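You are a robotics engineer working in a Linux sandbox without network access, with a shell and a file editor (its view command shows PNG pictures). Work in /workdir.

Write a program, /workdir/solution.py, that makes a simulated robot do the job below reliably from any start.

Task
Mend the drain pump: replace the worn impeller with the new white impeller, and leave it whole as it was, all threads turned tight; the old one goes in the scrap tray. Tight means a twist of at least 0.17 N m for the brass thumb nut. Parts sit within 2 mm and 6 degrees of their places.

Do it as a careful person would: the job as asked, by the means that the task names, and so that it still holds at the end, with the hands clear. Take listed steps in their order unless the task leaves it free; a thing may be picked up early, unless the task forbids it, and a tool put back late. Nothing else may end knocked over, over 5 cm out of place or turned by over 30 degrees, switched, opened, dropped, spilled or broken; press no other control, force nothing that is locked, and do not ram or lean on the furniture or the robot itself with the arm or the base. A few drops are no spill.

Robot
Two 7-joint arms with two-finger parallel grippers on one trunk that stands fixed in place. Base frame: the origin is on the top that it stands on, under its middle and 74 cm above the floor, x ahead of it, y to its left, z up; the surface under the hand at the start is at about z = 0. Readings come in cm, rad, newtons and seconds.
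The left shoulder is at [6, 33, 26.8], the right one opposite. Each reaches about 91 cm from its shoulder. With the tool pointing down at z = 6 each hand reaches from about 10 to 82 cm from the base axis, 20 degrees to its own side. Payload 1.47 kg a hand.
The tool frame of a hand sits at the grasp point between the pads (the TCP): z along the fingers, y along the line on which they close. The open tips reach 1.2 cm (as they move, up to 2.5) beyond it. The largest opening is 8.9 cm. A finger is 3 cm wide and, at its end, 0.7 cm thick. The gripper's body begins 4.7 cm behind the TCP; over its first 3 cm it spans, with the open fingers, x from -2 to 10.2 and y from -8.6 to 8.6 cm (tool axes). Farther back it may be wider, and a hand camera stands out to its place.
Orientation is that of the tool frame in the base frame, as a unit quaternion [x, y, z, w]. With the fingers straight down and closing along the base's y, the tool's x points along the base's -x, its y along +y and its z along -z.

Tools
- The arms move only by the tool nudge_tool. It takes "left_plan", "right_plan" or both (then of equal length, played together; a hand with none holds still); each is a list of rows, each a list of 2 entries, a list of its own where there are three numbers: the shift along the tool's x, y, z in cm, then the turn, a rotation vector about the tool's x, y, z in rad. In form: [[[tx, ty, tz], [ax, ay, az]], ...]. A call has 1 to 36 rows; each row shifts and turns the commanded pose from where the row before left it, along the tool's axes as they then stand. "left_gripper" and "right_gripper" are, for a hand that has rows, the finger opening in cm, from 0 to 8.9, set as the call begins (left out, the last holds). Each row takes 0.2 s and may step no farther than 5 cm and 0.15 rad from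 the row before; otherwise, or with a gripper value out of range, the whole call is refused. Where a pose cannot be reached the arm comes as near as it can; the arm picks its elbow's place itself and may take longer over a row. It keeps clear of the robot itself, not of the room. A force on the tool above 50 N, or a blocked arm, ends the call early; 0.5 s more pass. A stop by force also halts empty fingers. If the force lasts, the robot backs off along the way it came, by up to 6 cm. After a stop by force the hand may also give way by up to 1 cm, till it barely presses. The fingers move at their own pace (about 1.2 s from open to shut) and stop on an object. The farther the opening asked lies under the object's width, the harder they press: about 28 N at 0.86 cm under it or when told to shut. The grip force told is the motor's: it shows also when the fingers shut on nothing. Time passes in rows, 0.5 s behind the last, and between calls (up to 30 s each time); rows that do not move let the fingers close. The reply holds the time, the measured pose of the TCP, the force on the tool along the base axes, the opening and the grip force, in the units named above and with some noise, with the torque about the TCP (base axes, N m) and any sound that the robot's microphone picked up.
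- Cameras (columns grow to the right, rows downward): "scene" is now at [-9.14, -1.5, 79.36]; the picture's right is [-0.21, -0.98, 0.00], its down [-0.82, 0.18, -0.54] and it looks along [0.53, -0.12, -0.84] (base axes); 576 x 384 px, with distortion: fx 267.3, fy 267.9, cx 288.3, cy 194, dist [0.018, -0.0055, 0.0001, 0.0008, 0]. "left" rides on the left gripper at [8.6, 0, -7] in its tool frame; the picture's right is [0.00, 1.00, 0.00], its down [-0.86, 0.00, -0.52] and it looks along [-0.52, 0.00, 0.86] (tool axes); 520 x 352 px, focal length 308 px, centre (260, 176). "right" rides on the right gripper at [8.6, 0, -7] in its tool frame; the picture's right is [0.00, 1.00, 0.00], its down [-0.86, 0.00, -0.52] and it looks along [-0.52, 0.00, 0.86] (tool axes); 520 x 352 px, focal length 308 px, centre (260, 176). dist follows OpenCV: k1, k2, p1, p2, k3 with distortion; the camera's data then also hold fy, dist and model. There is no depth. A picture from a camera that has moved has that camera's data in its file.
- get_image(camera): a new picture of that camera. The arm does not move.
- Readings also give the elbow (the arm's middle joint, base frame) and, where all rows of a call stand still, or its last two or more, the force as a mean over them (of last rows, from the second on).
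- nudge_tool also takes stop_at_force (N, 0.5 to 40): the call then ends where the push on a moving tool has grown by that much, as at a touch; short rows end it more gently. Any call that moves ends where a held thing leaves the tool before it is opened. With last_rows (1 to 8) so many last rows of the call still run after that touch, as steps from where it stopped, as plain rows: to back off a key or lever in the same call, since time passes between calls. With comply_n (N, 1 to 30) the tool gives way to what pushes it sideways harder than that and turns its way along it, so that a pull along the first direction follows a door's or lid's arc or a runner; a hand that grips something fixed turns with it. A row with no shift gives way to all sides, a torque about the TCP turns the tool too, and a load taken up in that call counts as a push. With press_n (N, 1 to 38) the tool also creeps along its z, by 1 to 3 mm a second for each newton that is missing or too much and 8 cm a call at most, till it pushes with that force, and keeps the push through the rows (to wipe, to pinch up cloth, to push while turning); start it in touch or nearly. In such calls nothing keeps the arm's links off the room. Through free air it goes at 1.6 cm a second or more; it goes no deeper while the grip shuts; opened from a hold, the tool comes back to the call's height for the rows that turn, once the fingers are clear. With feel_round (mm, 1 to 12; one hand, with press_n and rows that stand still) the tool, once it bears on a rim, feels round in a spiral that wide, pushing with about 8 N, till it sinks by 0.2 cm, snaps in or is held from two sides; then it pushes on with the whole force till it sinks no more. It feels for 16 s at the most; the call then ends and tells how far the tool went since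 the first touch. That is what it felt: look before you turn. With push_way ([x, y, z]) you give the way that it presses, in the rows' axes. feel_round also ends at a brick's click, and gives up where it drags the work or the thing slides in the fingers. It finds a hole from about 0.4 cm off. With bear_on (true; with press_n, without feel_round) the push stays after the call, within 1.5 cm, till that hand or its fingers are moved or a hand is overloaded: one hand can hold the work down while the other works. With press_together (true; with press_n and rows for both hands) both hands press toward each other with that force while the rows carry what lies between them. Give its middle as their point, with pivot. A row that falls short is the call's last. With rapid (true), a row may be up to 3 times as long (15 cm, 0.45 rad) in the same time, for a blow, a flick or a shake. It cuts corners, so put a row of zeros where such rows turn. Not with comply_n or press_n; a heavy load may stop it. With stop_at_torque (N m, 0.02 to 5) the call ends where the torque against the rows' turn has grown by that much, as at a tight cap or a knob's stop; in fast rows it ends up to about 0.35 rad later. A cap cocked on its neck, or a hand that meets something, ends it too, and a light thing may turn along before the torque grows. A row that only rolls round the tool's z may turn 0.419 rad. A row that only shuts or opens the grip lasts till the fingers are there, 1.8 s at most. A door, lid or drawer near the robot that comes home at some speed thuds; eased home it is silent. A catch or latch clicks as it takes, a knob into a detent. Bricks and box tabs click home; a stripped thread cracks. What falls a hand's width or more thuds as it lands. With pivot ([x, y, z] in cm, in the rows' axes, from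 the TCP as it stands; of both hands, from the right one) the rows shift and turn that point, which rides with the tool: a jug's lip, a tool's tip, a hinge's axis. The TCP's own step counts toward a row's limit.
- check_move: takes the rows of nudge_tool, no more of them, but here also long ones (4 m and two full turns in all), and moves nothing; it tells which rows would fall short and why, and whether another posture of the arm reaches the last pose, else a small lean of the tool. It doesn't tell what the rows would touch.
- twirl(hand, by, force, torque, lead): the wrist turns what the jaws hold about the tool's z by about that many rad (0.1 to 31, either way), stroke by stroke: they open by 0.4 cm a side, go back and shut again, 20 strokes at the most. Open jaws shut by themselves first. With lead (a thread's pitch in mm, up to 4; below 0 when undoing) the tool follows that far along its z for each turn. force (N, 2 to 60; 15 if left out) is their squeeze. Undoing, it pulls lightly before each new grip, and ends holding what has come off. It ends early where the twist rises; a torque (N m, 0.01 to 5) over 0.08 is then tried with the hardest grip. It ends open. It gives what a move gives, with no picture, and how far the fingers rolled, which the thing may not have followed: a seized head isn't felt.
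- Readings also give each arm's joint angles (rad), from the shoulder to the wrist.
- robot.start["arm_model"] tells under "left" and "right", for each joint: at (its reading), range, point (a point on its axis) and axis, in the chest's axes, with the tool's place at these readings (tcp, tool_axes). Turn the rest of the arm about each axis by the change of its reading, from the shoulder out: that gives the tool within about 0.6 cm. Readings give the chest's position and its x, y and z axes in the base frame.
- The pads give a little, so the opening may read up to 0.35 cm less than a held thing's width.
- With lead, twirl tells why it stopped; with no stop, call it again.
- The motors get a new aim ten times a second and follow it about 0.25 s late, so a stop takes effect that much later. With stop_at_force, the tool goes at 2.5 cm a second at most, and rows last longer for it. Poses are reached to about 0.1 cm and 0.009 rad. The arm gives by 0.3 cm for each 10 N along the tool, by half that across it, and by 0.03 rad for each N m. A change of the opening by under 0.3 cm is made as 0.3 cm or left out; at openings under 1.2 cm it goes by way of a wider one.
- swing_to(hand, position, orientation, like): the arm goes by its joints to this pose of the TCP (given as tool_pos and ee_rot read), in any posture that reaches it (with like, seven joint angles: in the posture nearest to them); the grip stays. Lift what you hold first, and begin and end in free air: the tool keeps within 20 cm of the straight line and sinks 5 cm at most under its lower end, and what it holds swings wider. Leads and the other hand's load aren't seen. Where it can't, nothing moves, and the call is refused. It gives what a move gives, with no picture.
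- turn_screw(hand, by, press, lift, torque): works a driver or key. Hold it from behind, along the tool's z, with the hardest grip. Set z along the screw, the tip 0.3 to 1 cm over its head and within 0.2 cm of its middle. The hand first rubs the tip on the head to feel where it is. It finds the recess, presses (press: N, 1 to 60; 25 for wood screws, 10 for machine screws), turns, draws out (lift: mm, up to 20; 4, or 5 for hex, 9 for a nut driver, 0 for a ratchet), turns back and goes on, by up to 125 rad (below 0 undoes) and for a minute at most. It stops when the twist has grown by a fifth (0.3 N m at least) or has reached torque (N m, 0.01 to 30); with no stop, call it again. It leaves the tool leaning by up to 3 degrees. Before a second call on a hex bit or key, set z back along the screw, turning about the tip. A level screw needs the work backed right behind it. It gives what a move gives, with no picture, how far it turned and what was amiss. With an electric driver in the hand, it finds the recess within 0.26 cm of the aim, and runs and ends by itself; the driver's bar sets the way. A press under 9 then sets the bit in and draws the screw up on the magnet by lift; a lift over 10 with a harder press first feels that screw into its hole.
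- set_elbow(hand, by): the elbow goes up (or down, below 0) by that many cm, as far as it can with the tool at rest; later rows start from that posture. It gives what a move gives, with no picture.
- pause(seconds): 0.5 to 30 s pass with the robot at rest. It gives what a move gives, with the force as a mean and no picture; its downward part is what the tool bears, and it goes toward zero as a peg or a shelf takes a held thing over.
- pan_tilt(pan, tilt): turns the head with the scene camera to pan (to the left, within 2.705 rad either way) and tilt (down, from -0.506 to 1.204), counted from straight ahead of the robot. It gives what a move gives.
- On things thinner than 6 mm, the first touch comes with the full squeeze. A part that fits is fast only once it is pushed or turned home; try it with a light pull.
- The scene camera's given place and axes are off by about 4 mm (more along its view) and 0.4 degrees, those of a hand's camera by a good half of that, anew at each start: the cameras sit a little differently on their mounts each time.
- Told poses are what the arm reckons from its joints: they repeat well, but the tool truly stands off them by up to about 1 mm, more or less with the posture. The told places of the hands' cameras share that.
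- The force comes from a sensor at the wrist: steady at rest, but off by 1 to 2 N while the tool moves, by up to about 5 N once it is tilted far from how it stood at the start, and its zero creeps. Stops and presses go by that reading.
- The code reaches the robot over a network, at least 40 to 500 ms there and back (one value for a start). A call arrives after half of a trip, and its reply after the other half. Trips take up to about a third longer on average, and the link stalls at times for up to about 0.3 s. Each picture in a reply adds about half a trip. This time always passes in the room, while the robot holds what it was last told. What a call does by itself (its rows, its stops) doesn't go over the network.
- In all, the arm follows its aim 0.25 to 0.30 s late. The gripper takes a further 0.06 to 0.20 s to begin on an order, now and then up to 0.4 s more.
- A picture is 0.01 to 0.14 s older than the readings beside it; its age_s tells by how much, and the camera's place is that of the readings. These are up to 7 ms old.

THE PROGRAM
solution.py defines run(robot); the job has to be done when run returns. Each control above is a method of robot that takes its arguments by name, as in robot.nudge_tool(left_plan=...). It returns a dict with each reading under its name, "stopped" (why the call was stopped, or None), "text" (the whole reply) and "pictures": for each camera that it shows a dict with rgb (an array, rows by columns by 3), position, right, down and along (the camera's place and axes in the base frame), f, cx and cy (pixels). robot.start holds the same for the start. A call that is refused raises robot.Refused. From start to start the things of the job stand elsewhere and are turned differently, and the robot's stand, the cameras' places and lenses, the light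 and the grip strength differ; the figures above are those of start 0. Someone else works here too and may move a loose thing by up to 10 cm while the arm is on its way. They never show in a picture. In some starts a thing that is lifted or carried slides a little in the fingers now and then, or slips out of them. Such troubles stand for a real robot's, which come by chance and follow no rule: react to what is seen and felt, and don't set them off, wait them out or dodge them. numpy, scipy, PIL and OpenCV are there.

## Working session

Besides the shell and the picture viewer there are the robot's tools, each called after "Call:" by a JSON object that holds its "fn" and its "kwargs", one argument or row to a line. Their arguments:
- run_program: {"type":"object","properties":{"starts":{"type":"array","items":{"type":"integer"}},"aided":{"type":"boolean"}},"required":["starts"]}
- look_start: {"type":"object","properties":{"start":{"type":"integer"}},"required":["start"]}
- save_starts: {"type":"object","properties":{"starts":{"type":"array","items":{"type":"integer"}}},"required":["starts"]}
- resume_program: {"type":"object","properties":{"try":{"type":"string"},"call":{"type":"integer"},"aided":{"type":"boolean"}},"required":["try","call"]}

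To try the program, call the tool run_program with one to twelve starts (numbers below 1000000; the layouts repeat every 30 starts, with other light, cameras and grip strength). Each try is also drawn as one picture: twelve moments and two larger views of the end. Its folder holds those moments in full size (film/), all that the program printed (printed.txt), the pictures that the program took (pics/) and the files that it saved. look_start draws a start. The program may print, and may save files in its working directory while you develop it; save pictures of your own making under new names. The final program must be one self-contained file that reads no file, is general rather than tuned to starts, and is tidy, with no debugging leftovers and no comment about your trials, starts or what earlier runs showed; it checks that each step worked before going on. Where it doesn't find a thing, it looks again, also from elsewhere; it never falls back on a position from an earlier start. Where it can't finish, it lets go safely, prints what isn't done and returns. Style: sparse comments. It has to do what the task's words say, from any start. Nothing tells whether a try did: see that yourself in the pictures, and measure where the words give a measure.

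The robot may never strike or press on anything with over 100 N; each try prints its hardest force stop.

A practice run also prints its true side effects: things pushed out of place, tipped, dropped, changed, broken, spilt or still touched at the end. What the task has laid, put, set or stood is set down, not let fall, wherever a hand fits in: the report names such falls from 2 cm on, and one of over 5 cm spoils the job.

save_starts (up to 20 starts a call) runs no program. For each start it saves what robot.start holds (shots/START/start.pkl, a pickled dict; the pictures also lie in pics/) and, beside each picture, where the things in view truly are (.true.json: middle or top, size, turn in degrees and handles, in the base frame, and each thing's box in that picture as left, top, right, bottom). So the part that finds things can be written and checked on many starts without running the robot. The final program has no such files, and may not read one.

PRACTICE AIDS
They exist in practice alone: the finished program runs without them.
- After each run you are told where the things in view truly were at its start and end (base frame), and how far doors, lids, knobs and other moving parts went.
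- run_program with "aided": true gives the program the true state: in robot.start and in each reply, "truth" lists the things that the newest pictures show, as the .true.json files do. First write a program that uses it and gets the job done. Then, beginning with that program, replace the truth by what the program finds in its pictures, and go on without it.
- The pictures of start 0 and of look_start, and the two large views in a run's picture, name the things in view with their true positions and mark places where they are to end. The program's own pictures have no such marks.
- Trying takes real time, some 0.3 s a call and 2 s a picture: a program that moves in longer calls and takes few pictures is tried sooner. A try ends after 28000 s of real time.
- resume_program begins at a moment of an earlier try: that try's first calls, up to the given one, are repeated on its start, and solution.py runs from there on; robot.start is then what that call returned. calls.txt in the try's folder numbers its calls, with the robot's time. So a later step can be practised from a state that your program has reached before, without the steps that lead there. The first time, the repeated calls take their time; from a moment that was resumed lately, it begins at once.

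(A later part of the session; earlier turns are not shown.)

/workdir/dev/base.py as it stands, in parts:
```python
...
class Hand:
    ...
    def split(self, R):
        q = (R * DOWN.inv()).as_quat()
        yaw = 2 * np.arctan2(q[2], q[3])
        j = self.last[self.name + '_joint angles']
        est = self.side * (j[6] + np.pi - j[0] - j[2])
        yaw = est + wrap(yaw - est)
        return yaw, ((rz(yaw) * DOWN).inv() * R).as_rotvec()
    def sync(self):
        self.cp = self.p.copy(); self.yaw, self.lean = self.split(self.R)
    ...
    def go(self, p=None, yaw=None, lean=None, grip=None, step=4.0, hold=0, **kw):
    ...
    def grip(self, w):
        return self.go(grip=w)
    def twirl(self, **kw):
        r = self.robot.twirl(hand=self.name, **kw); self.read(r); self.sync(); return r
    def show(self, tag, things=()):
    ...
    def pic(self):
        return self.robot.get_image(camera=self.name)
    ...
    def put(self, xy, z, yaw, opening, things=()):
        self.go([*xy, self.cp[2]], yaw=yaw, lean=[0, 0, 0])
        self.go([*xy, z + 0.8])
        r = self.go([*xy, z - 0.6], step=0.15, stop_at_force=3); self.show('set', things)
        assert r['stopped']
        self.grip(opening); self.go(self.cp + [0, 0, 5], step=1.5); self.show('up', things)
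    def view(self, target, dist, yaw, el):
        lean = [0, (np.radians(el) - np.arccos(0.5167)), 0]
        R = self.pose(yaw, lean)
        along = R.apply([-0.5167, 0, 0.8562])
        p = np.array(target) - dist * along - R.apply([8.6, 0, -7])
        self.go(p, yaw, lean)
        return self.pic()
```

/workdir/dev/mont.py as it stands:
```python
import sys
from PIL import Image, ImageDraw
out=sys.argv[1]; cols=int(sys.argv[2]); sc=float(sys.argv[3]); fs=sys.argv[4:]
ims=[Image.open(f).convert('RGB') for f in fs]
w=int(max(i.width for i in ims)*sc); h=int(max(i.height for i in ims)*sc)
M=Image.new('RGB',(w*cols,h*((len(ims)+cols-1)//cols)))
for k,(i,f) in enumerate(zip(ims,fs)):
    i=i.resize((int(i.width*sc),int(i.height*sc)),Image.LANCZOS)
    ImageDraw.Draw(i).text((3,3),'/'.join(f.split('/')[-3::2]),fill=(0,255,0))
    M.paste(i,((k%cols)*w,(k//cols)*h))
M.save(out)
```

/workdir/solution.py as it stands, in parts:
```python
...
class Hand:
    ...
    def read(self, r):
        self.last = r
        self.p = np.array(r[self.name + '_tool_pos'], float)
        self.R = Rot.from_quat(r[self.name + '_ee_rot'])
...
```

```bash
cd /workdir; cat dev/base.py > solution.py; cat >> solution.py <<'EOF'

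def run(robot):
    st = robot.pause(seconds=0.5)
    L = Hand(robot, 'left', st); R = Hand(robot, 'right', st)
    c = np.array([36.8, -5, 0])
    R.go([35.7, -38.3, 20]); R.put([35.7, -38.3], 2.85, -np.pi / 2, 5.4, ['worn']); R.pic()
    R.go([35.7, -38.3, 25])
    L.go(c + [0, 0, 25])
    for yaw, el, d in ((0, 90, 15), (0, 60, 17), (0, 35, 22), (np.pi / 2, 60, 17), (np.pi, 60, 17)):
        L.view(c + [0, 0, 8 if el < 90 else 11], d, yaw, el)
    L.go(c + [0, 0, 22], 0, [0, 0, 0])
    w = np.array([23.6, 12.8, 0])
    L.go(w + [0, 0, 22], np.radians(99), grip=5.4)
    L.go(w + [0, 0, 6]); L.pic()
    L.go(w + [0, 0, 2.55], step=1); L.grip(0); L.show('grip', ['white']); L.pic()
    L.go(w + [0, 0, 22]); L.show('lift', ['white'])
    # show the underside to the other hand
    L.go([30, -8, 30], np.pi / 2)
    L.go(lean=[0, -1.3, 0]); L.show('shown', ['white'])
    R.view([30, -10, 29], 18, -np.pi / 2 * 3, 25); R.show('R')
EOF
```

```text
(no output)
```

```bash
cd /workdir; python3 - <<'EOF'
s=open('solution.py').read()
i=s.index("    # show the underside")
s=s[:i]
open('solution.py','w').write(s)
EOF
tail -1 runs/011_start1/calls.txt
```

```text
89 603.1 s get_image
```

Call:
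{"fn": "resume_program", "kwargs": {
  "try": "011_start1",
  "call": 89,
  "aided": true
}}

```text
start 1: the program ran to its end; ended at 653 s after 28 calls; force stops 0; side effects: dp impeller is still touched; picture: runs/012_start1/film.png
truly, at the start (base frame, cm): white impeller middle [23.6, 12.8, 1.2], turned 99.0 degrees; pump housing middle [35.3, -5.0, 9.4], turned -90.0 degrees; inlet lid middle [36.8, -5.0, 13.6], turned -90.0 degrees; brass thumb nut middle [36.8, 0.4, 13.5], turned -90.0 degrees; brass thumb nut middle [36.8, -10.4, 13.5], turned -90.0 degrees; scrap tray inside top [35.7, -38.3, 0.3], turned -57.0 degrees; scrap tray middle [35.7, -38.3, 1.4], turned -57.0 degrees; leaflet middle [66.6, 6.5, 13.3], turned -89.0 degrees
truly, at the end (base frame, cm): white impeller middle [23.6, 12.8, 20.6], turned 99.0 degrees; pump housing middle [18.6, -2.0, 2.6], turned -90.0 degrees; inlet lid middle [41.9, 15.9, 2.2], turned -94.0 degrees; brass thumb nut middle [34.0, 10.0, 0.8], turned -126.0 degrees; brass thumb nut middle [33.9, 16.0, 0.8], turned -134.0 degrees; worn impeller middle [35.7, -38.3, 1.6], turned -90.0 degrees; scrap tray inside top [35.7, -38.3, 0.3], turned -57.0 degrees; scrap tray middle [35.7, -38.3, 1.4], turned -57.0 degrees; leaflet middle [66.6, 6.5, 13.3], turned -89.0 degrees
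set t 613.9 p [35.66, -38.35, 2.96] yaw -1.568 lean [-0.001 -0.001] F [-0.6, 0.2, 0.9] T [-0.06, -0.08, 0.0] w 4.2 27.2 j7 -1.581
   > stopped in row 7 (right hand): the force on the tool changed by as much as was asked; the commanded pose now lies on the row's line, as far along as the tool got
       worn impeller [35.7, -38.3, 1.6] [4.2, 4.2, 2.3] yaw -90.0 tilt 0 [0.4, 2.7]
up t 616.9 p [35.62, -38.33, 7.96] yaw -1.568 lean [-0.004 -0.001] F [-0.5, 0.2, 0.0] T [-0.02, -0.09, 0.0] w 5.4 0.1 j7 -1.473
       worn impeller [35.7, -38.3, 1.6] [4.2, 4.2, 2.3] yaw -90.0 tilt 0 [0.4, 2.7]
grip t 650.3 p [23.56, 12.77, 2.65] yaw 1.727 lean [-0.006 -0.   ] F [-0.5, -0.3, -0.3] T [0.04, -0.08, 0.03] w 4.2 27.2 j7 -0.518
       white impeller [23.5, 12.8, 1.2] [4.2, 4.2, 2.3] yaw 99.0 tilt 0 [0.0, 2.3]
lift t 652.5 p [23.57, 12.85, 22.15] yaw 1.727 lean [-0.006 -0.   ] F [-0.1, -0.4, -0.1] T [0.05, -0.02, 0.02] w 4.2 27.3 j7 -0.489
       white impeller [23.6, 12.8, 20.7] [4.2, 4.2, 2.3] yaw 99.0 tilt 0 [19.5, 21.8]
```

```bash
cd /workdir; python3 dev/mont.py v/a.png 3 1.3 $(ls runs/012_start1/pics/*left.png | tail -7) $(ls runs/012_start1/pics/*right.png | tail -2); tail -12 runs/012_start1/calls.txt | tr '\n' ';'
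```

```text
106 631.5 s nudge_tool;107 631.8 s get_image;108 635.1 s nudge_tool;109 635.4 s get_image;110 640.9 s nudge_tool;111 644.4 s nudge_tool;112 646.0 s nudge_tool;113 646.3 s get_image;114 648.1 s nudge_tool;115 650.3 s nudge_tool;116 650.5 s get_image;117 652.5 s nudge_tool;
```

View /workdir/v/a.png

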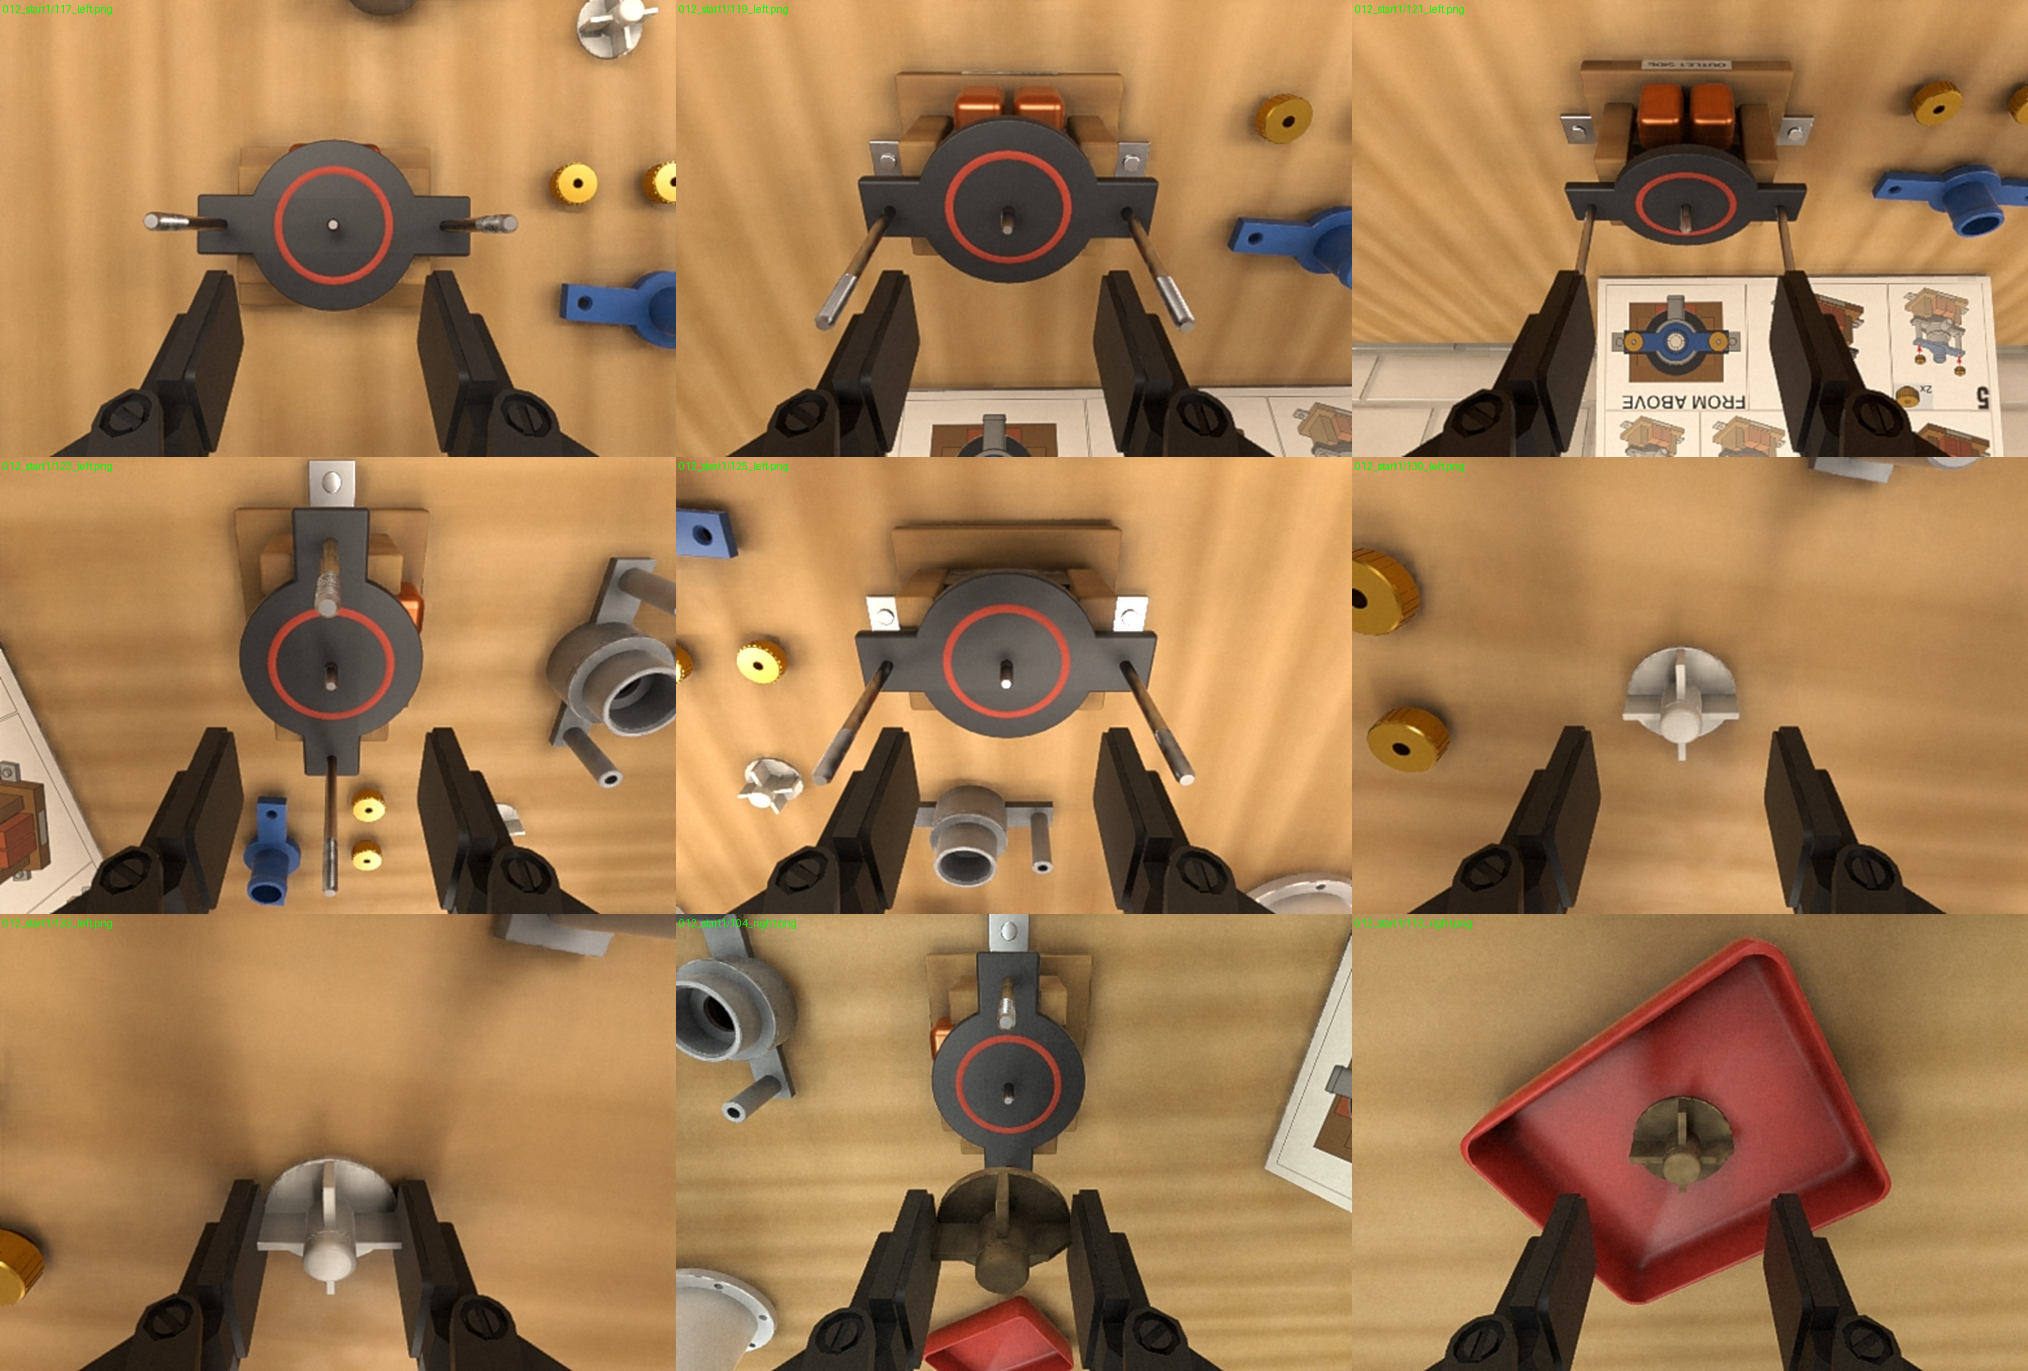

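```bash
cd /workdir; cat dev/base.py > solution.py; cat >> solution.py <<'EOF'

def run(robot):
    st = robot.pause(seconds=0.5)
    L = Hand(robot, 'left', st); R = Hand(robot, 'right', st)
    c = np.array([36.8, -5, 0])
    def brief(tag, th):
        r = L.last
        t = [t for t in r['truth'] if th in t['name']]
        t = min(t, key=lambda t: np.linalg.norm(np.array(t['centre']) - L.p))
        print(tag, r['left_tool_pos'], 'F', r['left_force'], t['centre'], t['yaw'], t['tilt'], (r['stopped'] or '')[:20])
    L.go(c + [0, 0, 22], np.pi / 2, [0, 0, 0]); L.go(c + [0, 0, 11.8]); L.pic(); brief('over', 'white')
    for k in range(12):
        L.go(L.cp - [0, 0, 0.25], hold=2); brief('in', 'white')
        if L.last['left_force'][2] > 25: break
    L.go(hold=4, press_n=30); brief('pressed', 'white')
    L.go(L.cp + [0, 0, 0.05]); brief('relaxed', 'white')
    L.grip(5.4); L.go(c + [0, 0, 22], step=2); brief('up', 'white'); L.pic()
    h = np.array([20.05, -2, 0])
    L.go(h + [0, 0, 22], 0, grip=5.6); L.go(h + [0, 0, 6.0], step=2); L.grip(0)
    L.go(h + [0, 0, 22]); L.go(c + [0, 0, 22]); L.go(c + [0, 0, 20.6]); brief('over', 'hous'); L.pic()
    for k in range(6):
        L.go(L.cp - [0, 0, 0.25], hold=2); brief('in', 'hous')
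        if L.last['left_force'][2] > 10: return
    L.go(c + [0, 0, 12.3], step=0.25, stop_at_force=10); brief('down', 'hous')
    L.go(hold=4, press_n=15); brief('pressed', 'hous')
    L.grip(5.6); L.go(c + [0, 0, 22], step=2); brief('up', 'hous'); L.pic()
    h = np.array([41.9, 15.9, 0])
    L.go(h + [0, 0, 22], np.radians(-4), grip=4.6); L.go(h + [0, 0, 4.0], step=2); L.grip(0); brief('grip', 'lid')
    L.go(h + [0, 0, 20]); brief('lift', 'lid'); L.go(c + [0, 0, 20], 0); L.go(c + [0, 0, 18]); brief('over', 'lid'); L.pic()
    for k in range(12):
        L.go(L.cp - [0, 0, 0.25], hold=2); brief('in', 'lid')
        if L.last['left_force'][2] > 10: break
EOF
```

```text
(no output)
```

Call:
{"fn": "resume_program", "kwargs": {
  "try": "012_start1",
  "call": 117,
  "aided": true
}}

```text
start 1: the program ran to its end; ended at 747 s after 56 calls; force stops 0; side effects: dp lid is still touched; picture: runs/013_start1/film.png
truly, at the start (base frame, cm): white impeller middle [23.6, 12.8, 1.2], turned 99.0 degrees; pump housing middle [35.3, -5.0, 9.4], turned -90.0 degrees; inlet lid middle [36.8, -5.0, 13.6], turned -90.0 degrees; brass thumb nut middle [36.8, 0.4, 13.5], turned -90.0 degrees; brass thumb nut middle [36.8, -10.4, 13.5], turned -90.0 degrees; scrap tray inside top [35.7, -38.3, 0.3], turned -57.0 degrees; scrap tray middle [35.7, -38.3, 1.4], turned -57.0 degrees; leaflet middle [66.6, 6.5, 13.3], turned -89.0 degrees
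truly, at the end (base frame, cm): white impeller middle [36.8, -5.0, 8.0], turned 91.0 degrees; pump housing middle [35.4, -5.1, 9.4], turned -90.0 degrees; inlet lid middle [36.9, -5.1, 13.6], turned -90.0 degrees; brass thumb nut middle [34.0, 10.0, 0.8], turned -126.0 degrees; brass thumb nut middle [33.9, 16.0, 0.8], turned -134.0 degrees; worn impeller middle [35.7, -38.3, 1.6], turned -90.0 degrees; scrap tray inside top [35.7, -38.3, 0.3], turned -57.0 degrees; scrap tray middle [35.7, -38.3, 1.4], turned -57.0 degrees; leaflet middle [66.6, 6.5, 13.3], turned -89.0 degrees
0 0 
in [36.78, -4.91, 10.6] F [0.6, -1.3, 0.3] [36.8, -5.0, 9.1] 91.0 0 
in [36.79, -4.92, 10.55] F [-0.5, 0.1, 3.0] [36.8, -5.0, 9.1] 91.0 0 
in [36.8, -4.95, 10.39] F [0.4, -0.9, 4.6] [36.8, -5.0, 8.9] 91.0 1 
in [36.82, -4.94, 10.29] F [-0.6, -0.1, 6.7] [36.8, -5.0, 8.8] 91.0 1 
in [36.85, -4.95, 10.16] F [-2.0, 1.9, 10.2] [36.8, -5.0, 8.7] 91.0 1 
in [36.83, -4.96, 9.98] F [-2.2, 2.4, 10.8] [36.8, -5.0, 8.5] 91.0 1 
in [36.84, -4.93, 9.87] F [-3.6, 4.1, 14.5] [36.8, -5.0, 8.4] 91.0 1 
in [36.84, -4.96, 9.66] F [-3.5, 3.4, 14.1] [36.8, -5.0, 8.2] 91.0 1 
pressed [36.86, -4.98, 9.37] F [-8.6, 10.0, 29.8] [36.8, -5.0, 8.0] 91.0 0 
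relaxed [36.86, -4.98, 9.36] F [-8.2, 9.7, 28.9] [36.8, -5.0, 8.0] 91.0 0 
up [36.73, -5.02, 20.4] F [-0.4, -0.1, 0.0] [36.8, -5.0, 8.0] 91.0 0 
over [36.68, -5.03, 19.0] F [-0.2, -0.3, -0.6] [35.3, -5.0, 16.2] -90.0 1 
in [36.72, -5.04, 18.79] F [-0.3, -0.3, -0.3] [35.3, -5.0, 16.0] -90.0 1 
in [36.73, -5.05, 18.47] F [-0.3, -0.3, -0.3] [35.3, -5.0, 15.7] -90.0 1 
in [36.71, -5.07, 18.25] F [-0.3, -0.2, -0.6] [35.3, -5.0, 15.5] -90.0 1 
in [36.73, -5.03, 17.99] F [-0.1, 0.0, -0.5] [35.3, -5.0, 15.2] -90.0 1 
in [36.68, -5.01, 17.73] F [-0.2, -0.3, -0.5] [35.3, -5.0, 15.0] -90.0 1 
in [36.71, -5.02, 17.51] F [-0.5, -0.4, -0.2] [35.3, -5.0, 14.8] -90.0 1 
down [36.69, -5.09, 12.17] F [-0.2, -0.6, 0.4] [35.3, -5.1, 9.4] -90.0 0 stopped in row 26 (l
pressed [36.78, -5.08, 12.17] F [-2.6, 3.5, 15.0] [35.4, -5.1, 9.4] -90.0 0 
up [36.7, -4.99, 21.19] F [-0.1, -0.2, -0.1] [35.4, -5.1, 9.4] -90.0 0 
grip [42.14, 15.85, 3.89] F [0.1, -0.3, 11.8] [42.3, 15.9, 2.2] -94.0 0 
lift [41.87, 15.87, 19.16] F [-0.1, -0.3, -0.6] [42.0, 15.9, 17.5] -94.0 1 
over [36.75, -4.98, 17.17] F [-0.6, -0.2, 0.0] [36.9, -5.0, 15.5] -90.0 1 
in [36.76, -4.97, 16.97] F [-0.5, -0.4, -0.4] [36.9, -5.0, 15.3] -90.0 1 
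in [36.72, -4.96, 16.63] F [-0.2, -0.1, -0.5] [36.9, -5.0, 14.9] -90.0 1 
in [36.72, -5.0, 16.44] F [-0.4, -0.5, -0.2] [36.9, -5.0, 14.7] -90.0 1 
in [36.75, -5.0, 16.21] F [0.0, -0.3, -0.3] [36.9, -5.0, 14.5] -90.0 1 
in [36.73, -4.95, 15.96] F [-0.1, -0.1, -0.3] [36.9, -5.0, 14.2] -90.0 1 
in [36.69, -4.97, 15.67] F [-0.3, -0.4, -0.3] [36.9, -5.0, 14.0] -90.0 1 
in [36.7, -4.96, 15.47] F [-0.4, 0.0, -0.5] [36.9, -5.0, 13.8] -90.0 1 
in [36.75, -5.03, 15.32] F [-1.0, 0.1, 2.4] [36.9, -5.0, 13.6] -90.0 0 
in [36.74, -5.08, 15.31] F [-3.2, 0.9, 7.1] [36.9, -5.1, 13.6] -90.0 0 
in [36.74, -5.1, 15.29] F [-4.8, 2.8, 11.2] [36.9, -5.1, 13.6] -90.0 0
```

```bash
cd /workdir; head -12 runs/013_start1/printed.txt; tail -1 runs/013_start1/calls.txt
```

```text
over [36.71, -4.87, 11.83] F [-0.5, 0.0, -0.4] [36.7, -4.9, 10.4] 91.0 0 
in [36.74, -4.85, 11.65] F [-0.2, 0.1, 0.1] [36.7, -4.9, 10.2] 91.0 0 
in [36.76, -4.86, 11.34] F [-0.2, -0.4, -0.2] [36.7, -4.9, 9.9] 91.0 0 
in [36.77, -4.87, 11.11] F [-0.3, -0.4, -0.2] [36.7, -4.9, 9.7] 91.0 0 
in [36.74, -4.87, 10.89] F [-0.3, -0.4, -0.4] [36.7, -4.9, 9.4] 91.0 0 
in [36.78, -4.91, 10.6] F [0.6, -1.3, 0.3] [36.8, -5.0, 9.1] 91.0 0 
in [36.79, -4.92, 10.55] F [-0.5, 0.1, 3.0] [36.8, -5.0, 9.1] 91.0 0 
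in [36.8, -4.95, 10.39] F [0.4, -0.9, 4.6] [36.8, -5.0, 8.9] 91.0 1 
in [36.82, -4.94, 10.29] F [-0.6, -0.1, 6.7] [36.8, -5.0, 8.8] 91.0 1 
in [36.85, -4.95, 10.16] F [-2.0, 1.9, 10.2] [36.8, -5.0, 8.7] 91.0 1 
in [36.83, -4.96, 9.98] F [-2.2, 2.4, 10.8] [36.8, -5.0, 8.5] 91.0 1 
in [36.84, -4.93, 9.87] F [-3.6, 4.1, 14.5] [36.8, -5.0, 8.4] 91.0 1 
173 747.1 s nudge_tool
```

```bash
cd /workdir; cat dev/base.py > solution.py; cat >> solution.py <<'EOF'

def run(robot):
    st = robot.pause(seconds=0.5)
    L = Hand(robot, 'left', st); R = Hand(robot, 'right', st)
    c = np.array([36.8, -5, 0])
    def brief(tag, th='nut'):
        r = L.last
        t = [t for t in r['truth'] if th in t['name']]
        t = min(t, key=lambda t: np.linalg.norm(np.array(t['centre']) - L.p))
        print(tag, r['time_s'], r['left_tool_pos'], '%.2f' % L.split(L.R)[0], 'F', r['left_force'], 'Tz', r['left_torque'][2], r['left_gripper_width'], t['centre'], t['yaw'], t['tilt'], (r['stopped'] or '')[:90], r.get('fingers rolled'), r.get('strokes'))
    L.go(L.cp + [0, 0, 0.35]); L.grip(4.6); L.go(c + [0, 0, 22], step=2); L.sync()
    for park, sgn in (([34, 10, 0], 1), ([33.9, 16, 0], -1)):
        h = np.array(park, float)
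        L.go(h + [0, 0, 22], 3.0, [0, 0, 0], grip=3.6); L.sync(); L.go(h + [0, 0, 2.85], 3.0, [0, 0, 0], step=3); L.grip(0); brief('grip')
        n = c + [0, 5.4 * sgn, 0]
        L.go(h + [0, 0, 20]); L.go(n + [0, 0, 20]); L.go(n + [0, 0, 17.5]); brief('over'); L.pic()
        L.go(n + [0, 0, 15.7], step=0.1, stop_at_force=4); brief('touch'); L.pic()
        for k in range(6):
            r = L.twirl(by=31 if k else 3.0, force=15, lead=1.0, torque=0.22); brief('twirl')
            if k == 0: L.pic()
            if r['stopped'] and 'no stop' not in r['stopped']: print(r['stopped']); break
        L.pic()
        L.go(L.cp + [0, 0, 6])
EOF
```

```text
(no output)
```

Call:
{"fn": "resume_program", "kwargs": {
  "try": "013_start1",
  "call": 173,
  "aided": true
}}

```text
start 1: the program ran to its end; ended at 1124 s after 36 calls; force stops 0; side effects: none; picture: runs/014_start1/film.png
truly, at the start (base frame, cm): white impeller middle [23.6, 12.8, 1.2], turned 99.0 degrees; pump housing middle [35.3, -5.0, 9.4], turned -90.0 degrees; inlet lid middle [36.8, -5.0, 13.6], turned -90.0 degrees; brass thumb nut middle [36.8, 0.4, 13.5], turned -90.0 degrees; brass thumb nut middle [36.8, -10.4, 13.5], turned -90.0 degrees; scrap tray inside top [35.7, -38.3, 0.3], turned -57.0 degrees; scrap tray middle [35.7, -38.3, 1.4], turned -57.0 degrees; leaflet middle [66.6, 6.5, 13.3], turned -89.0 degrees
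truly, at the end (base frame, cm): pump housing middle [35.4, -5.1, 9.4], turned -90.0 degrees; inlet lid middle [36.9, -5.0, 13.6], turned -90.0 degrees; brass thumb nut middle [36.8, 0.4, 13.6], turned 67.0 degrees; brass thumb nut middle [36.8, -10.4, 13.6], turned -127.0 degrees; worn impeller middle [35.7, -38.3, 1.6], turned -90.0 degrees; scrap tray inside top [35.7, -38.3, 0.3], turned -57.0 degrees; scrap tray middle [35.7, -38.3, 1.4], turned -57.0 degrees; leaflet middle [66.6, 6.5, 13.3], turned -89.0 degrees
grip 762.6 [34.02, 10.13, 2.8] 3.00 F [-0.4, -0.2, 0.3] Tz 0.02 2.48 [34.1, 10.1, 0.8] -126.0 0  None None
over 767.7 [36.75, 0.6, 17.43] 3.00 F [-0.2, -0.1, -0.4] Tz 0.03 2.48 [36.8, 0.6, 15.4] -126.0 0  None None
touch 771.3 [36.75, 0.46, 16.63] 3.00 F [0.3, -2.1, -1.3] Tz 0.03 2.48 [36.8, 0.5, 14.6] -126.0 0 stopped in row 11 (left hand): the force on the tool changed by as much as was asked; the  None None
twirl 780.3 [36.83, 0.45, 16.66] -0.01 F [-0.5, -0.4, 0.1] Tz 0.02 3.8 [36.8, 0.4, 14.1] 61.0 0  3.002 2
twirl 843.4 [36.8, 0.41, 16.31] -0.36 F [-0.3, -0.5, -0.2] Tz 0.02 3.8 [36.8, 0.4, 13.9] -139.0 0  16.057 6
twirl 905.8 [36.8, 0.41, 16.12] -0.36 F [-0.3, -0.5, -0.6] Tz 0.02 3.8 [36.8, 0.4, 13.6] 42.0 0  15.708 6
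twirl 942.5 [36.82, 0.4, 15.99] 0.90 F [-0.3, -0.5, -0.6] Tz 0.01 3.76 [36.8, 0.4, 13.6] 67.0 0 the twist at the wrist rose to the torque asked for 5.376 4
the twist at the wrist rose to the torque asked for
grip 952.9 [33.92, 15.95, 2.87] 3.00 F [-0.5, -0.2, 0.1] Tz 0.01 2.48 [33.9, 16.0, 0.8] -134.0 0  None None
over 958.1 [36.75, -10.4, 17.62] 3.00 F [-0.7, -0.3, -0.8] Tz 0.01 2.48 [36.8, -10.4, 15.5] -134.0 0  None None
touch 962.8 [36.81, -10.39, 16.3] 3.00 F [-0.6, -0.2, -0.1] Tz 0.0 2.48 [36.8, -10.4, 14.1] -136.0 0 stopped in row 17 (left hand): the force on the tool changed by as much as was asked; the  None None
twirl 971.8 [36.81, -10.39, 16.25] -0.00 F [-0.5, -0.4, -0.3] Tz 0.01 3.76 [36.8, -10.4, 14.1] 51.0 0  3.002 2
twirl 1035.8 [36.79, -10.37, 16.08] -1.23 F [-0.3, -0.1, 0.1] Tz 0.01 3.76 [36.8, -10.4, 13.8] 161.0 0  16.93 6
twirl 1097.9 [36.81, -10.44, 15.84] -1.05 F [-0.8, -0.5, -0.2] Tz 0.02 3.76 [36.8, -10.4, 13.6] -14.0 0  15.533 6
twirl 1122.6 [36.76, -10.43, 15.79] 1.15 F [-0.7, -0.6, -0.4] Tz 0.02 3.76 [36.8, -10.4, 13.6] -127.0 0 the twist at the wrist rose to the torque asked for 1.868 3
the twist at the wrist rose to the torque asked for
```

```bash
cd /workdir; tail -1 runs/014_start1/calls.txt; cat dev/base.py > solution.py; cat >> solution.py <<'EOF'

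def run(robot):
    st = robot.pause(seconds=0.5)
    L = Hand(robot, 'left', st); R = Hand(robot, 'right', st)
    c = np.array([36.8, -5, 0])
    def brief(tag, th='nut'):
        r = L.last
        t = [t for t in r['truth'] if th in t['name']]
        t = min(t, key=lambda t: np.linalg.norm(np.array(t['centre']) - L.p))
        print(tag, '%.3f' % L.split(L.R)[0], r['left_force'], r['left_torque'], r['left_grasp_force'], t['yaw'], t['foot_top_z'], (r['stopped'] or '')[:50], [l for l in r['text'].split('\n') if 'sound' in l or 'heard' in l])
    for sgn, N in ((-1, 10), (1, 14)):
        n = c + [0, 5.4 * sgn, 0]
        L.go(n + [0, 0, 22], 3.0, [0, 0, 0], grip=3.6); L.go(n + [0, 0, 15.65], step=2); brief('open'); L.grip(0); brief('grip')
        for k in range(N):
            L.go(yaw=L.yaw - (0.05 if k < 6 else 0.15), hold=2); brief('turn')
        L.grip(3.6); brief('let go'); L.go(n + [0, 0, 22])
EOF
```

```text
209 1124.2 s nudge_tool
```

Call:
{"fn": "resume_program", "kwargs": {
  "try": "014_start1",
  "call": 209,
  "aided": true
}}

```text
start 1: the program ran to its end; ended at 1183 s after 35 calls; force stops 0; side effects: none; picture: runs/015_start1/film.png
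truly, at the start (base frame, cm): white impeller middle [23.6, 12.8, 1.2], turned 99.0 degrees; pump housing middle [35.3, -5.0, 9.4], turned -90.0 degrees; inlet lid middle [36.8, -5.0, 13.6], turned -90.0 degrees; brass thumb nut middle [36.8, 0.4, 13.5], turned -90.0 degrees; brass thumb nut middle [36.8, -10.4, 13.5], turned -90.0 degrees; scrap tray inside top [35.7, -38.3, 0.3], turned -57.0 degrees; scrap tray middle [35.7, -38.3, 1.4], turned -57.0 degrees; leaflet middle [66.6, 6.5, 13.3], turned -89.0 degrees
truly, at the end (base frame, cm): pump housing middle [35.4, -5.1, 9.4], turned -90.0 degrees; inlet lid middle [36.9, -5.0, 13.6], turned -90.0 degrees; brass thumb nut middle [36.8, 0.4, 13.6], turned 66.0 degrees; brass thumb nut middle [36.8, -10.4, 13.6], turned -127.0 degrees; worn impeller middle [35.7, -38.3, 1.6], turned -90.0 degrees; scrap tray inside top [35.7, -38.3, 0.3], turned -57.0 degrees; scrap tray middle [35.7, -38.3, 1.4], turned -57.0 degrees; leaflet middle [66.6, 6.5, 13.3], turned -89.0 degrees
open 2.997 [-0.7, -0.3, -0.2] [0.05, -0.12, 0.02] 0.1 -127.0 [12.8, 14.3]  []
grip 2.997 [-0.4, 0.1, -0.2] [0.06, -0.14, 0.1] 28.0 -127.0 [12.8, 14.3]  []
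turn 2.955 [-0.3, -0.6, -0.1] [0.01, -0.07, 0.13] 27.7 -127.0 [12.8, 14.3]  []
turn 2.901 [-0.1, -0.7, -0.3] [0.0, -0.06, 0.09] 27.7 -127.0 [12.8, 14.3]  []
turn 2.850 [-0.7, 0.3, 0.0] [0.11, -0.09, 0.08] 28.0 -127.0 [12.8, 14.3]  []
turn 2.804 [0.2, -0.9, -0.1] [-0.04, -0.04, 0.07] 28.0 -127.0 [12.8, 14.3]  []
turn 2.753 [-0.6, -0.6, -0.1] [-0.01, -0.1, 0.24] 28.1 -127.0 [12.8, 14.3]  []
turn 2.706 [-0.4, -0.6, -0.2] [-0.03, -0.03, 0.14] 28.1 -127.0 [12.8, 14.3]  []
turn 2.558 [-0.6, -0.5, -0.1] [0.15, -0.2, 0.21] 28.0 -127.0 [12.8, 14.3]  []
turn 2.403 [-0.5, -0.3, -0.1] [0.16, -0.18, 0.11] 28.5 -127.0 [12.8, 14.3]  []
turn 2.253 [-0.7, -0.4, -0.1] [0.02, -0.13, 0.21] 27.9 -127.0 [12.8, 14.3]  []
turn 2.109 [-0.5, -0.6, -0.4] [0.07, -0.1, 0.31] 27.9 -127.0 [12.8, 14.3]  []
let go 2.099 [-0.5, -0.3, -0.6] [0.05, -0.1, 0.01] 0.0 -127.0 [12.8, 14.3]  []
open 2.993 [-0.5, -0.2, 0.0] [0.03, -0.1, 0.02] 0.1 67.0 [12.8, 14.3]  []
grip 3.004 [-0.5, 2.1, 0.0] [0.06, -0.17, 0.16] 27.7 67.0 [12.8, 14.3]  []
turn 2.957 [-0.9, 0.0, -0.3] [-0.06, -0.01, 0.12] 27.8 67.0 [12.8, 14.3]  []
turn 2.907 [-0.3, -0.8, -0.4] [0.2, -0.21, 0.23] 28.2 67.0 [12.8, 14.3]  []
turn 2.859 [-0.6, -0.4, -0.3] [0.03, -0.03, 0.09] 28.2 67.0 [12.8, 14.3]  []
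turn 2.804 [-0.5, -0.1, -0.6] [-0.11, -0.03, 0.15] 27.6 67.0 [12.8, 14.3]  []
turn 2.755 [-0.6, -0.9, -0.5] [0.07, -0.09, 0.05] 27.4 67.0 [12.8, 14.3]  []
turn 2.706 [-0.3, -0.4, -0.5] [0.15, -0.15, 0.2] 27.9 67.0 [12.8, 14.3]  []
turn 2.547 [-0.2, -0.1, -0.1] [0.19, -0.12, 0.06] 27.7 67.0 [12.8, 14.3]  []
turn 2.410 [0.3, -1.4, -0.4] [0.12, -0.22, 0.37] 27.9 67.0 [12.8, 14.3]  []
turn 2.253 [-0.3, -0.2, -0.6] [0.12, -0.14, 0.24] 27.7 66.0 [12.8, 14.3]  []
turn 2.099 [-0.3, -0.6, -0.7] [0.19, -0.22, 0.06] 27.8 66.0 [12.8, 14.3]  []
turn 1.958 [-0.3, 2.4, -0.5] [0.02, -0.06, 0.07] 28.2 66.0 [12.8, 14.3]  []
turn 1.802 [0.2, -4.1, -0.7] [0.06, -0.26, 0.15] 28.4 66.0 [12.8, 14.3]  []
turn 1.649 [0.1, 0.5, -0.3] [0.15, -0.12, 0.18] 27.9 66.0 [12.8, 14.3]  []
turn 1.499 [-0.6, -0.8, -0.5] [0.0, -0.07, -0.01] 27.9 66.0 [12.8, 14.3]  []
let go 1.499 [-0.6, -0.3, -0.5] [0.05, -0.12, 0.01] 0.0 66.0 [12.8, 14.3]  []
```

```bash
cd /workdir; head -5 runs/015_start1/printed.txt
```

```text
open 2.997 [-0.7, -0.3, -0.2] [0.05, -0.12, 0.02] 0.1 -127.0 [12.8, 14.3]  []
grip 2.997 [-0.4, 0.1, -0.2] [0.06, -0.14, 0.1] 28.0 -127.0 [12.8, 14.3]  []
turn 2.955 [-0.3, -0.6, -0.1] [0.01, -0.07, 0.13] 27.7 -127.0 [12.8, 14.3]  []
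turn 2.901 [-0.1, -0.7, -0.3] [0.0, -0.06, 0.09] 27.7 -127.0 [12.8, 14.3]  []
turn 2.850 [-0.7, 0.3, 0.0] [0.11, -0.09, 0.08] 28.0 -127.0 [12.8, 14.3]  []
```

```bash
cd /workdir; cat dev/base.py > solution.py; cat >> solution.py <<'EOF'

def run(robot):
    st = robot.pause(seconds=0.5)
    L = Hand(robot, 'left', st); R = Hand(robot, 'right', st)
    c = np.array([36.8, -5, 0])
    def nut():
        t = [t for t in L.last['truth'] if 'nut' in t['name']]
        return min(t, key=lambda t: np.linalg.norm(np.array(t['centre']) - L.p))['yaw']
    def meas(tag):
        T = [L.last['left_torque'][2]]
        for k in range(5):
            L.read(robot.pause(seconds=0.5)); T.append(L.last['left_torque'][2])
        print(tag, '%.0f' % np.degrees(L.split(L.R)[0]), nut(), T, '%.2f' % np.mean(T))
    n = c + [0, 5.4, 0]
    L.go(n + [0, 0, 22], 3.0, [0, 0, 0], grip=3.6); L.go(n + [0, 0, 15.55], step=2); meas('open'); L.grip(0); meas('grip')
    for k in range(10):
        L.go(yaw=L.yaw + 0.1); meas('undo')
    for k in range(14):
        L.go(yaw=L.yaw - 0.1); meas('do')
    for tq in (0.15, 0.2, 0.25, 0.3, 0.4, 0.6):
        L.go(yaw=L.yaw + 0.0, grip=3.6); L.go(yaw=3.0); L.grip(0)
        L.go(yaw=L.yaw - 1.0, stop_at_torque=tq); print(tq, (L.last['stopped'] or '')[:70], '%.2f' % (3.0 - L.yaw), L.last['left_torque'][2], nut())
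    L.grip(3.6)
    for tq in (0.3, 0.5, 1.0):
        r = L.twirl(by=3, force=60, lead=1.0, torque=tq); print(tq, r['stopped'], r['fingers rolled'], nut())
EOF
```

```text
(no output)
```

Call:
{"fn": "resume_program", "kwargs": {
  "try": "014_start1",
  "call": 209,
  "aided": true
}}

```text
start 1: the program ran to its end; ended at 1347 s after 186 calls; force stops 0; side effects: none; picture: runs/016_start1/film.png
truly, at the start (base frame, cm): white impeller middle [23.6, 12.8, 1.2], turned 99.0 degrees; pump housing middle [35.3, -5.0, 9.4], turned -90.0 degrees; inlet lid middle [36.8, -5.0, 13.6], turned -90.0 degrees; brass thumb nut middle [36.8, 0.4, 13.5], turned -90.0 degrees; brass thumb nut middle [36.8, -10.4, 13.5], turned -90.0 degrees; scrap tray inside top [35.7, -38.3, 0.3], turned -57.0 degrees; scrap tray middle [35.7, -38.3, 1.4], turned -57.0 degrees; leaflet middle [66.6, 6.5, 13.3], turned -89.0 degrees
truly, at the end (base frame, cm): pump housing middle [35.4, -5.0, 9.4], turned -90.0 degrees; inlet lid middle [36.8, -5.0, 13.6], turned -90.0 degrees; brass thumb nut middle [36.8, 0.4, 13.6], turned -121.0 degrees; brass thumb nut middle [56.1, -26.4, 1.3], turned -89.0 degrees; worn impeller middle [35.7, -38.3, 1.6], turned -90.0 degrees; scrap tray inside top [35.7, -38.3, 0.3], turned -57.0 degrees; scrap tray middle [35.7, -38.3, 1.4], turned -57.0 degrees; leaflet middle [66.6, 6.5, 13.3], turned -89.0 degrees
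open 172 -119.0 [0.01, 0.02, 0.01, 0.02, 0.01, 0.02] 0.01
grip 172 -118.0 [-0.02, -0.02, -0.17, -0.19, -0.17, -0.08] -0.11
undo 177 -118.0 [-0.22, -0.12, -0.17, 0.06, 0.0, -0.06] -0.09
undo 183 -118.0 [-0.2, 0.02, -0.11, -0.05, 0.04, 0.16] -0.02
undo 189 -118.0 [-0.12, 0.06, 0.21, 0.15, -0.01, 0.07] 0.06
undo 195 -118.0 [-0.06, 0.11, 0.21, 0.03, 0.18, 0.01] 0.08
undo 201 -116.0 [-0.29, -0.05, -0.09, -0.06, -0.03, -0.04] -0.09
undo 206 -111.0 [-0.1, -0.16, -0.09, 0.03, 0.01, 0.06] -0.04
undo 212 -105.0 [0.01, 0.06, -0.04, -0.03, 0.05, -0.03] 0.00
undo 217 -99.0 [0.01, 0.02, 0.02, 0.02, 0.01, 0.01] 0.01
undo 223 -93.0 [0.02, 0.02, 0.02, 0.02, 0.03, 0.02] 0.02
undo 229 -88.0 [0.01, 0.03, 0.03, 0.02, 0.02, 0.02] 0.02
do 224 -93.0 [0.02, 0.0, 0.0, 0.0, 0.01, 0.0] 0.01
do 218 -99.0 [0.03, 0.0, 0.0, 0.0, 0.01, 0.0] 0.01
do 212 -104.0 [0.04, -0.03, 0.01, -0.03, -0.01, 0.07] 0.01
do 206 -110.0 [0.17, 0.02, 0.08, 0.08, 0.07, 0.01] 0.07
do 201 -114.0 [0.29, 0.1, 0.08, 0.0, 0.06, 0.11] 0.11
do 195 -117.0 [0.38, 0.31, 0.03, 0.11, 0.02, 0.16] 0.17
do 189 -119.0 [0.34, 0.1, 0.21, 0.06, 0.04, 0.05] 0.13
do 183 -119.0 [0.26, 0.13, 0.03, 0.11, 0.1, 0.07] 0.12
do 178 -119.0 [0.19, 0.13, 0.08, 0.11, -0.02, 0.01] 0.08
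do 172 -119.0 [0.08, -0.1, -0.12, 0.04, -0.05, -0.12] -0.05
do 166 -119.0 [0.21, 0.15, 0.0, 0.08, 0.11, 0.02] 0.10
do 161 -119.0 [0.33, 0.15, 0.06, 0.18, 0.03, 0.07] 0.14
do 155 -119.0 [0.14, 0.03, 0.04, -0.01, 0.01, -0.01] 0.03
do 149 -119.0 [0.18, 0.08, -0.03, 0.08, 0.02, 0.06] 0.07
0.15 stopped in row 3 (left hand): the torque grew by the amount asked; the 0.09 -0.18 -119.0
0.2 stopped in row 3 (left hand): the torque grew by the amount asked; the 0.11 -0.16 -119.0
0.25 stopped in row 3 (left hand): the torque grew by the amount asked; the 0.16 -0.07 -119.0
0.3 stopped in row 3 (left hand): the torque grew by the amount asked; the 0.15 -0.08 -119.0
0.4  1.00 0.13 -120.0
0.6  1.00 0.12 -120.0
0.3 the twist at the wrist rose to the torque asked for 0.017 -120.0
0.5 None 3.002 -120.0
1.0 None 3.002 -121.0
```

```bash
cd /workdir; sed -n '174,210p' runs/016_start1/calls.txt | tr '\n' ';'; echo; sed -n '174,210p' runs/014_start1/calls.txt | tr '\n' ';'; ls runs/016_start1/pics | tail -30 | tr '\n' ' '; ls runs/016_start1/film
```

```text
174 746.0 s pause;175 747.0 s nudge_tool;176 748.9 s nudge_tool;177 750.5 s nudge_tool;178 755.8 s nudge_tool;179 758.0 s nudge_tool;180 759.6 s nudge_tool;181 761.5 s nudge_tool;182 763.0 s nudge_tool;183 764.2 s nudge_tool;184 764.6 s get_image;185 768.7 s nudge_tool;186 769.0 s get_image;187 777.7 s twirl;188 778.0 s get_image;189 841.1 s twirl;190 903.5 s twirl;191 929.0 s twirl;192 929.3 s get_image;193 930.7 s nudge_tool;194 934.7 s nudge_tool;195 937.6 s nudge_tool;196 939.1 s nudge_tool;197 940.9 s nudge_tool;198 943.9 s nudge_tool;199 945.0 s nudge_tool;200 945.2 s get_image;201 950.0 s nudge_tool;202 950.3 s get_image;203 959.0 s twirl;204 959.3 s get_image;205 994.9 s twirl;206 1024.3 s twirl;207 1051.7 s twirl;208 1051.9 s get_image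;209 1054.1 s nudge_tool;210 1055.4 s pause;
174 748.4 s pause;175 749.4 s nudge_tool;176 752.1 s nudge_tool;177 753.7 s nudge_tool;178 759.0 s nudge_tool;179 761.2 s nudge_tool;180 762.6 s nudge_tool;181 764.5 s nudge_tool;182 766.7 s nudge_tool;183 767.7 s nudge_tool;184 768.1 s get_image;185 771.3 s nudge_tool;186 771.6 s get_image;187 780.3 s twirl;188 780.5 s get_image;189 843.4 s twirl;190 905.8 s twirl;191 942.5 s twirl;192 942.8 s get_image;193 944.9 s nudge_tool;194 948.9 s nudge_tool;195 951.2 s nudge_tool;196 952.9 s nudge_tool;197 954.7 s nudge_tool;198 957.1 s nudge_tool;199 958.1 s nudge_tool;200 958.4 s get_image;201 962.8 s nudge_tool;202 963.0 s get_image;203 971.8 s twirl;204 972.1 s get_image;205 1035.8 s twirl;206 1097.9 s twirl;207 1122.6 s twirl;208 1122.9 s get_image;209 1124.2 s nudge_tool;00_0s.png
01_143s.png
02_233s.png
03_393s.png
04_494s.png
05_580s.png
06_644s.png
07_756s.png
08_904s.png
09_1079s.png
10_1197s.png
11_1347s.pngls: cannot access 'runs/016_start1/pics': No such file or directory
```

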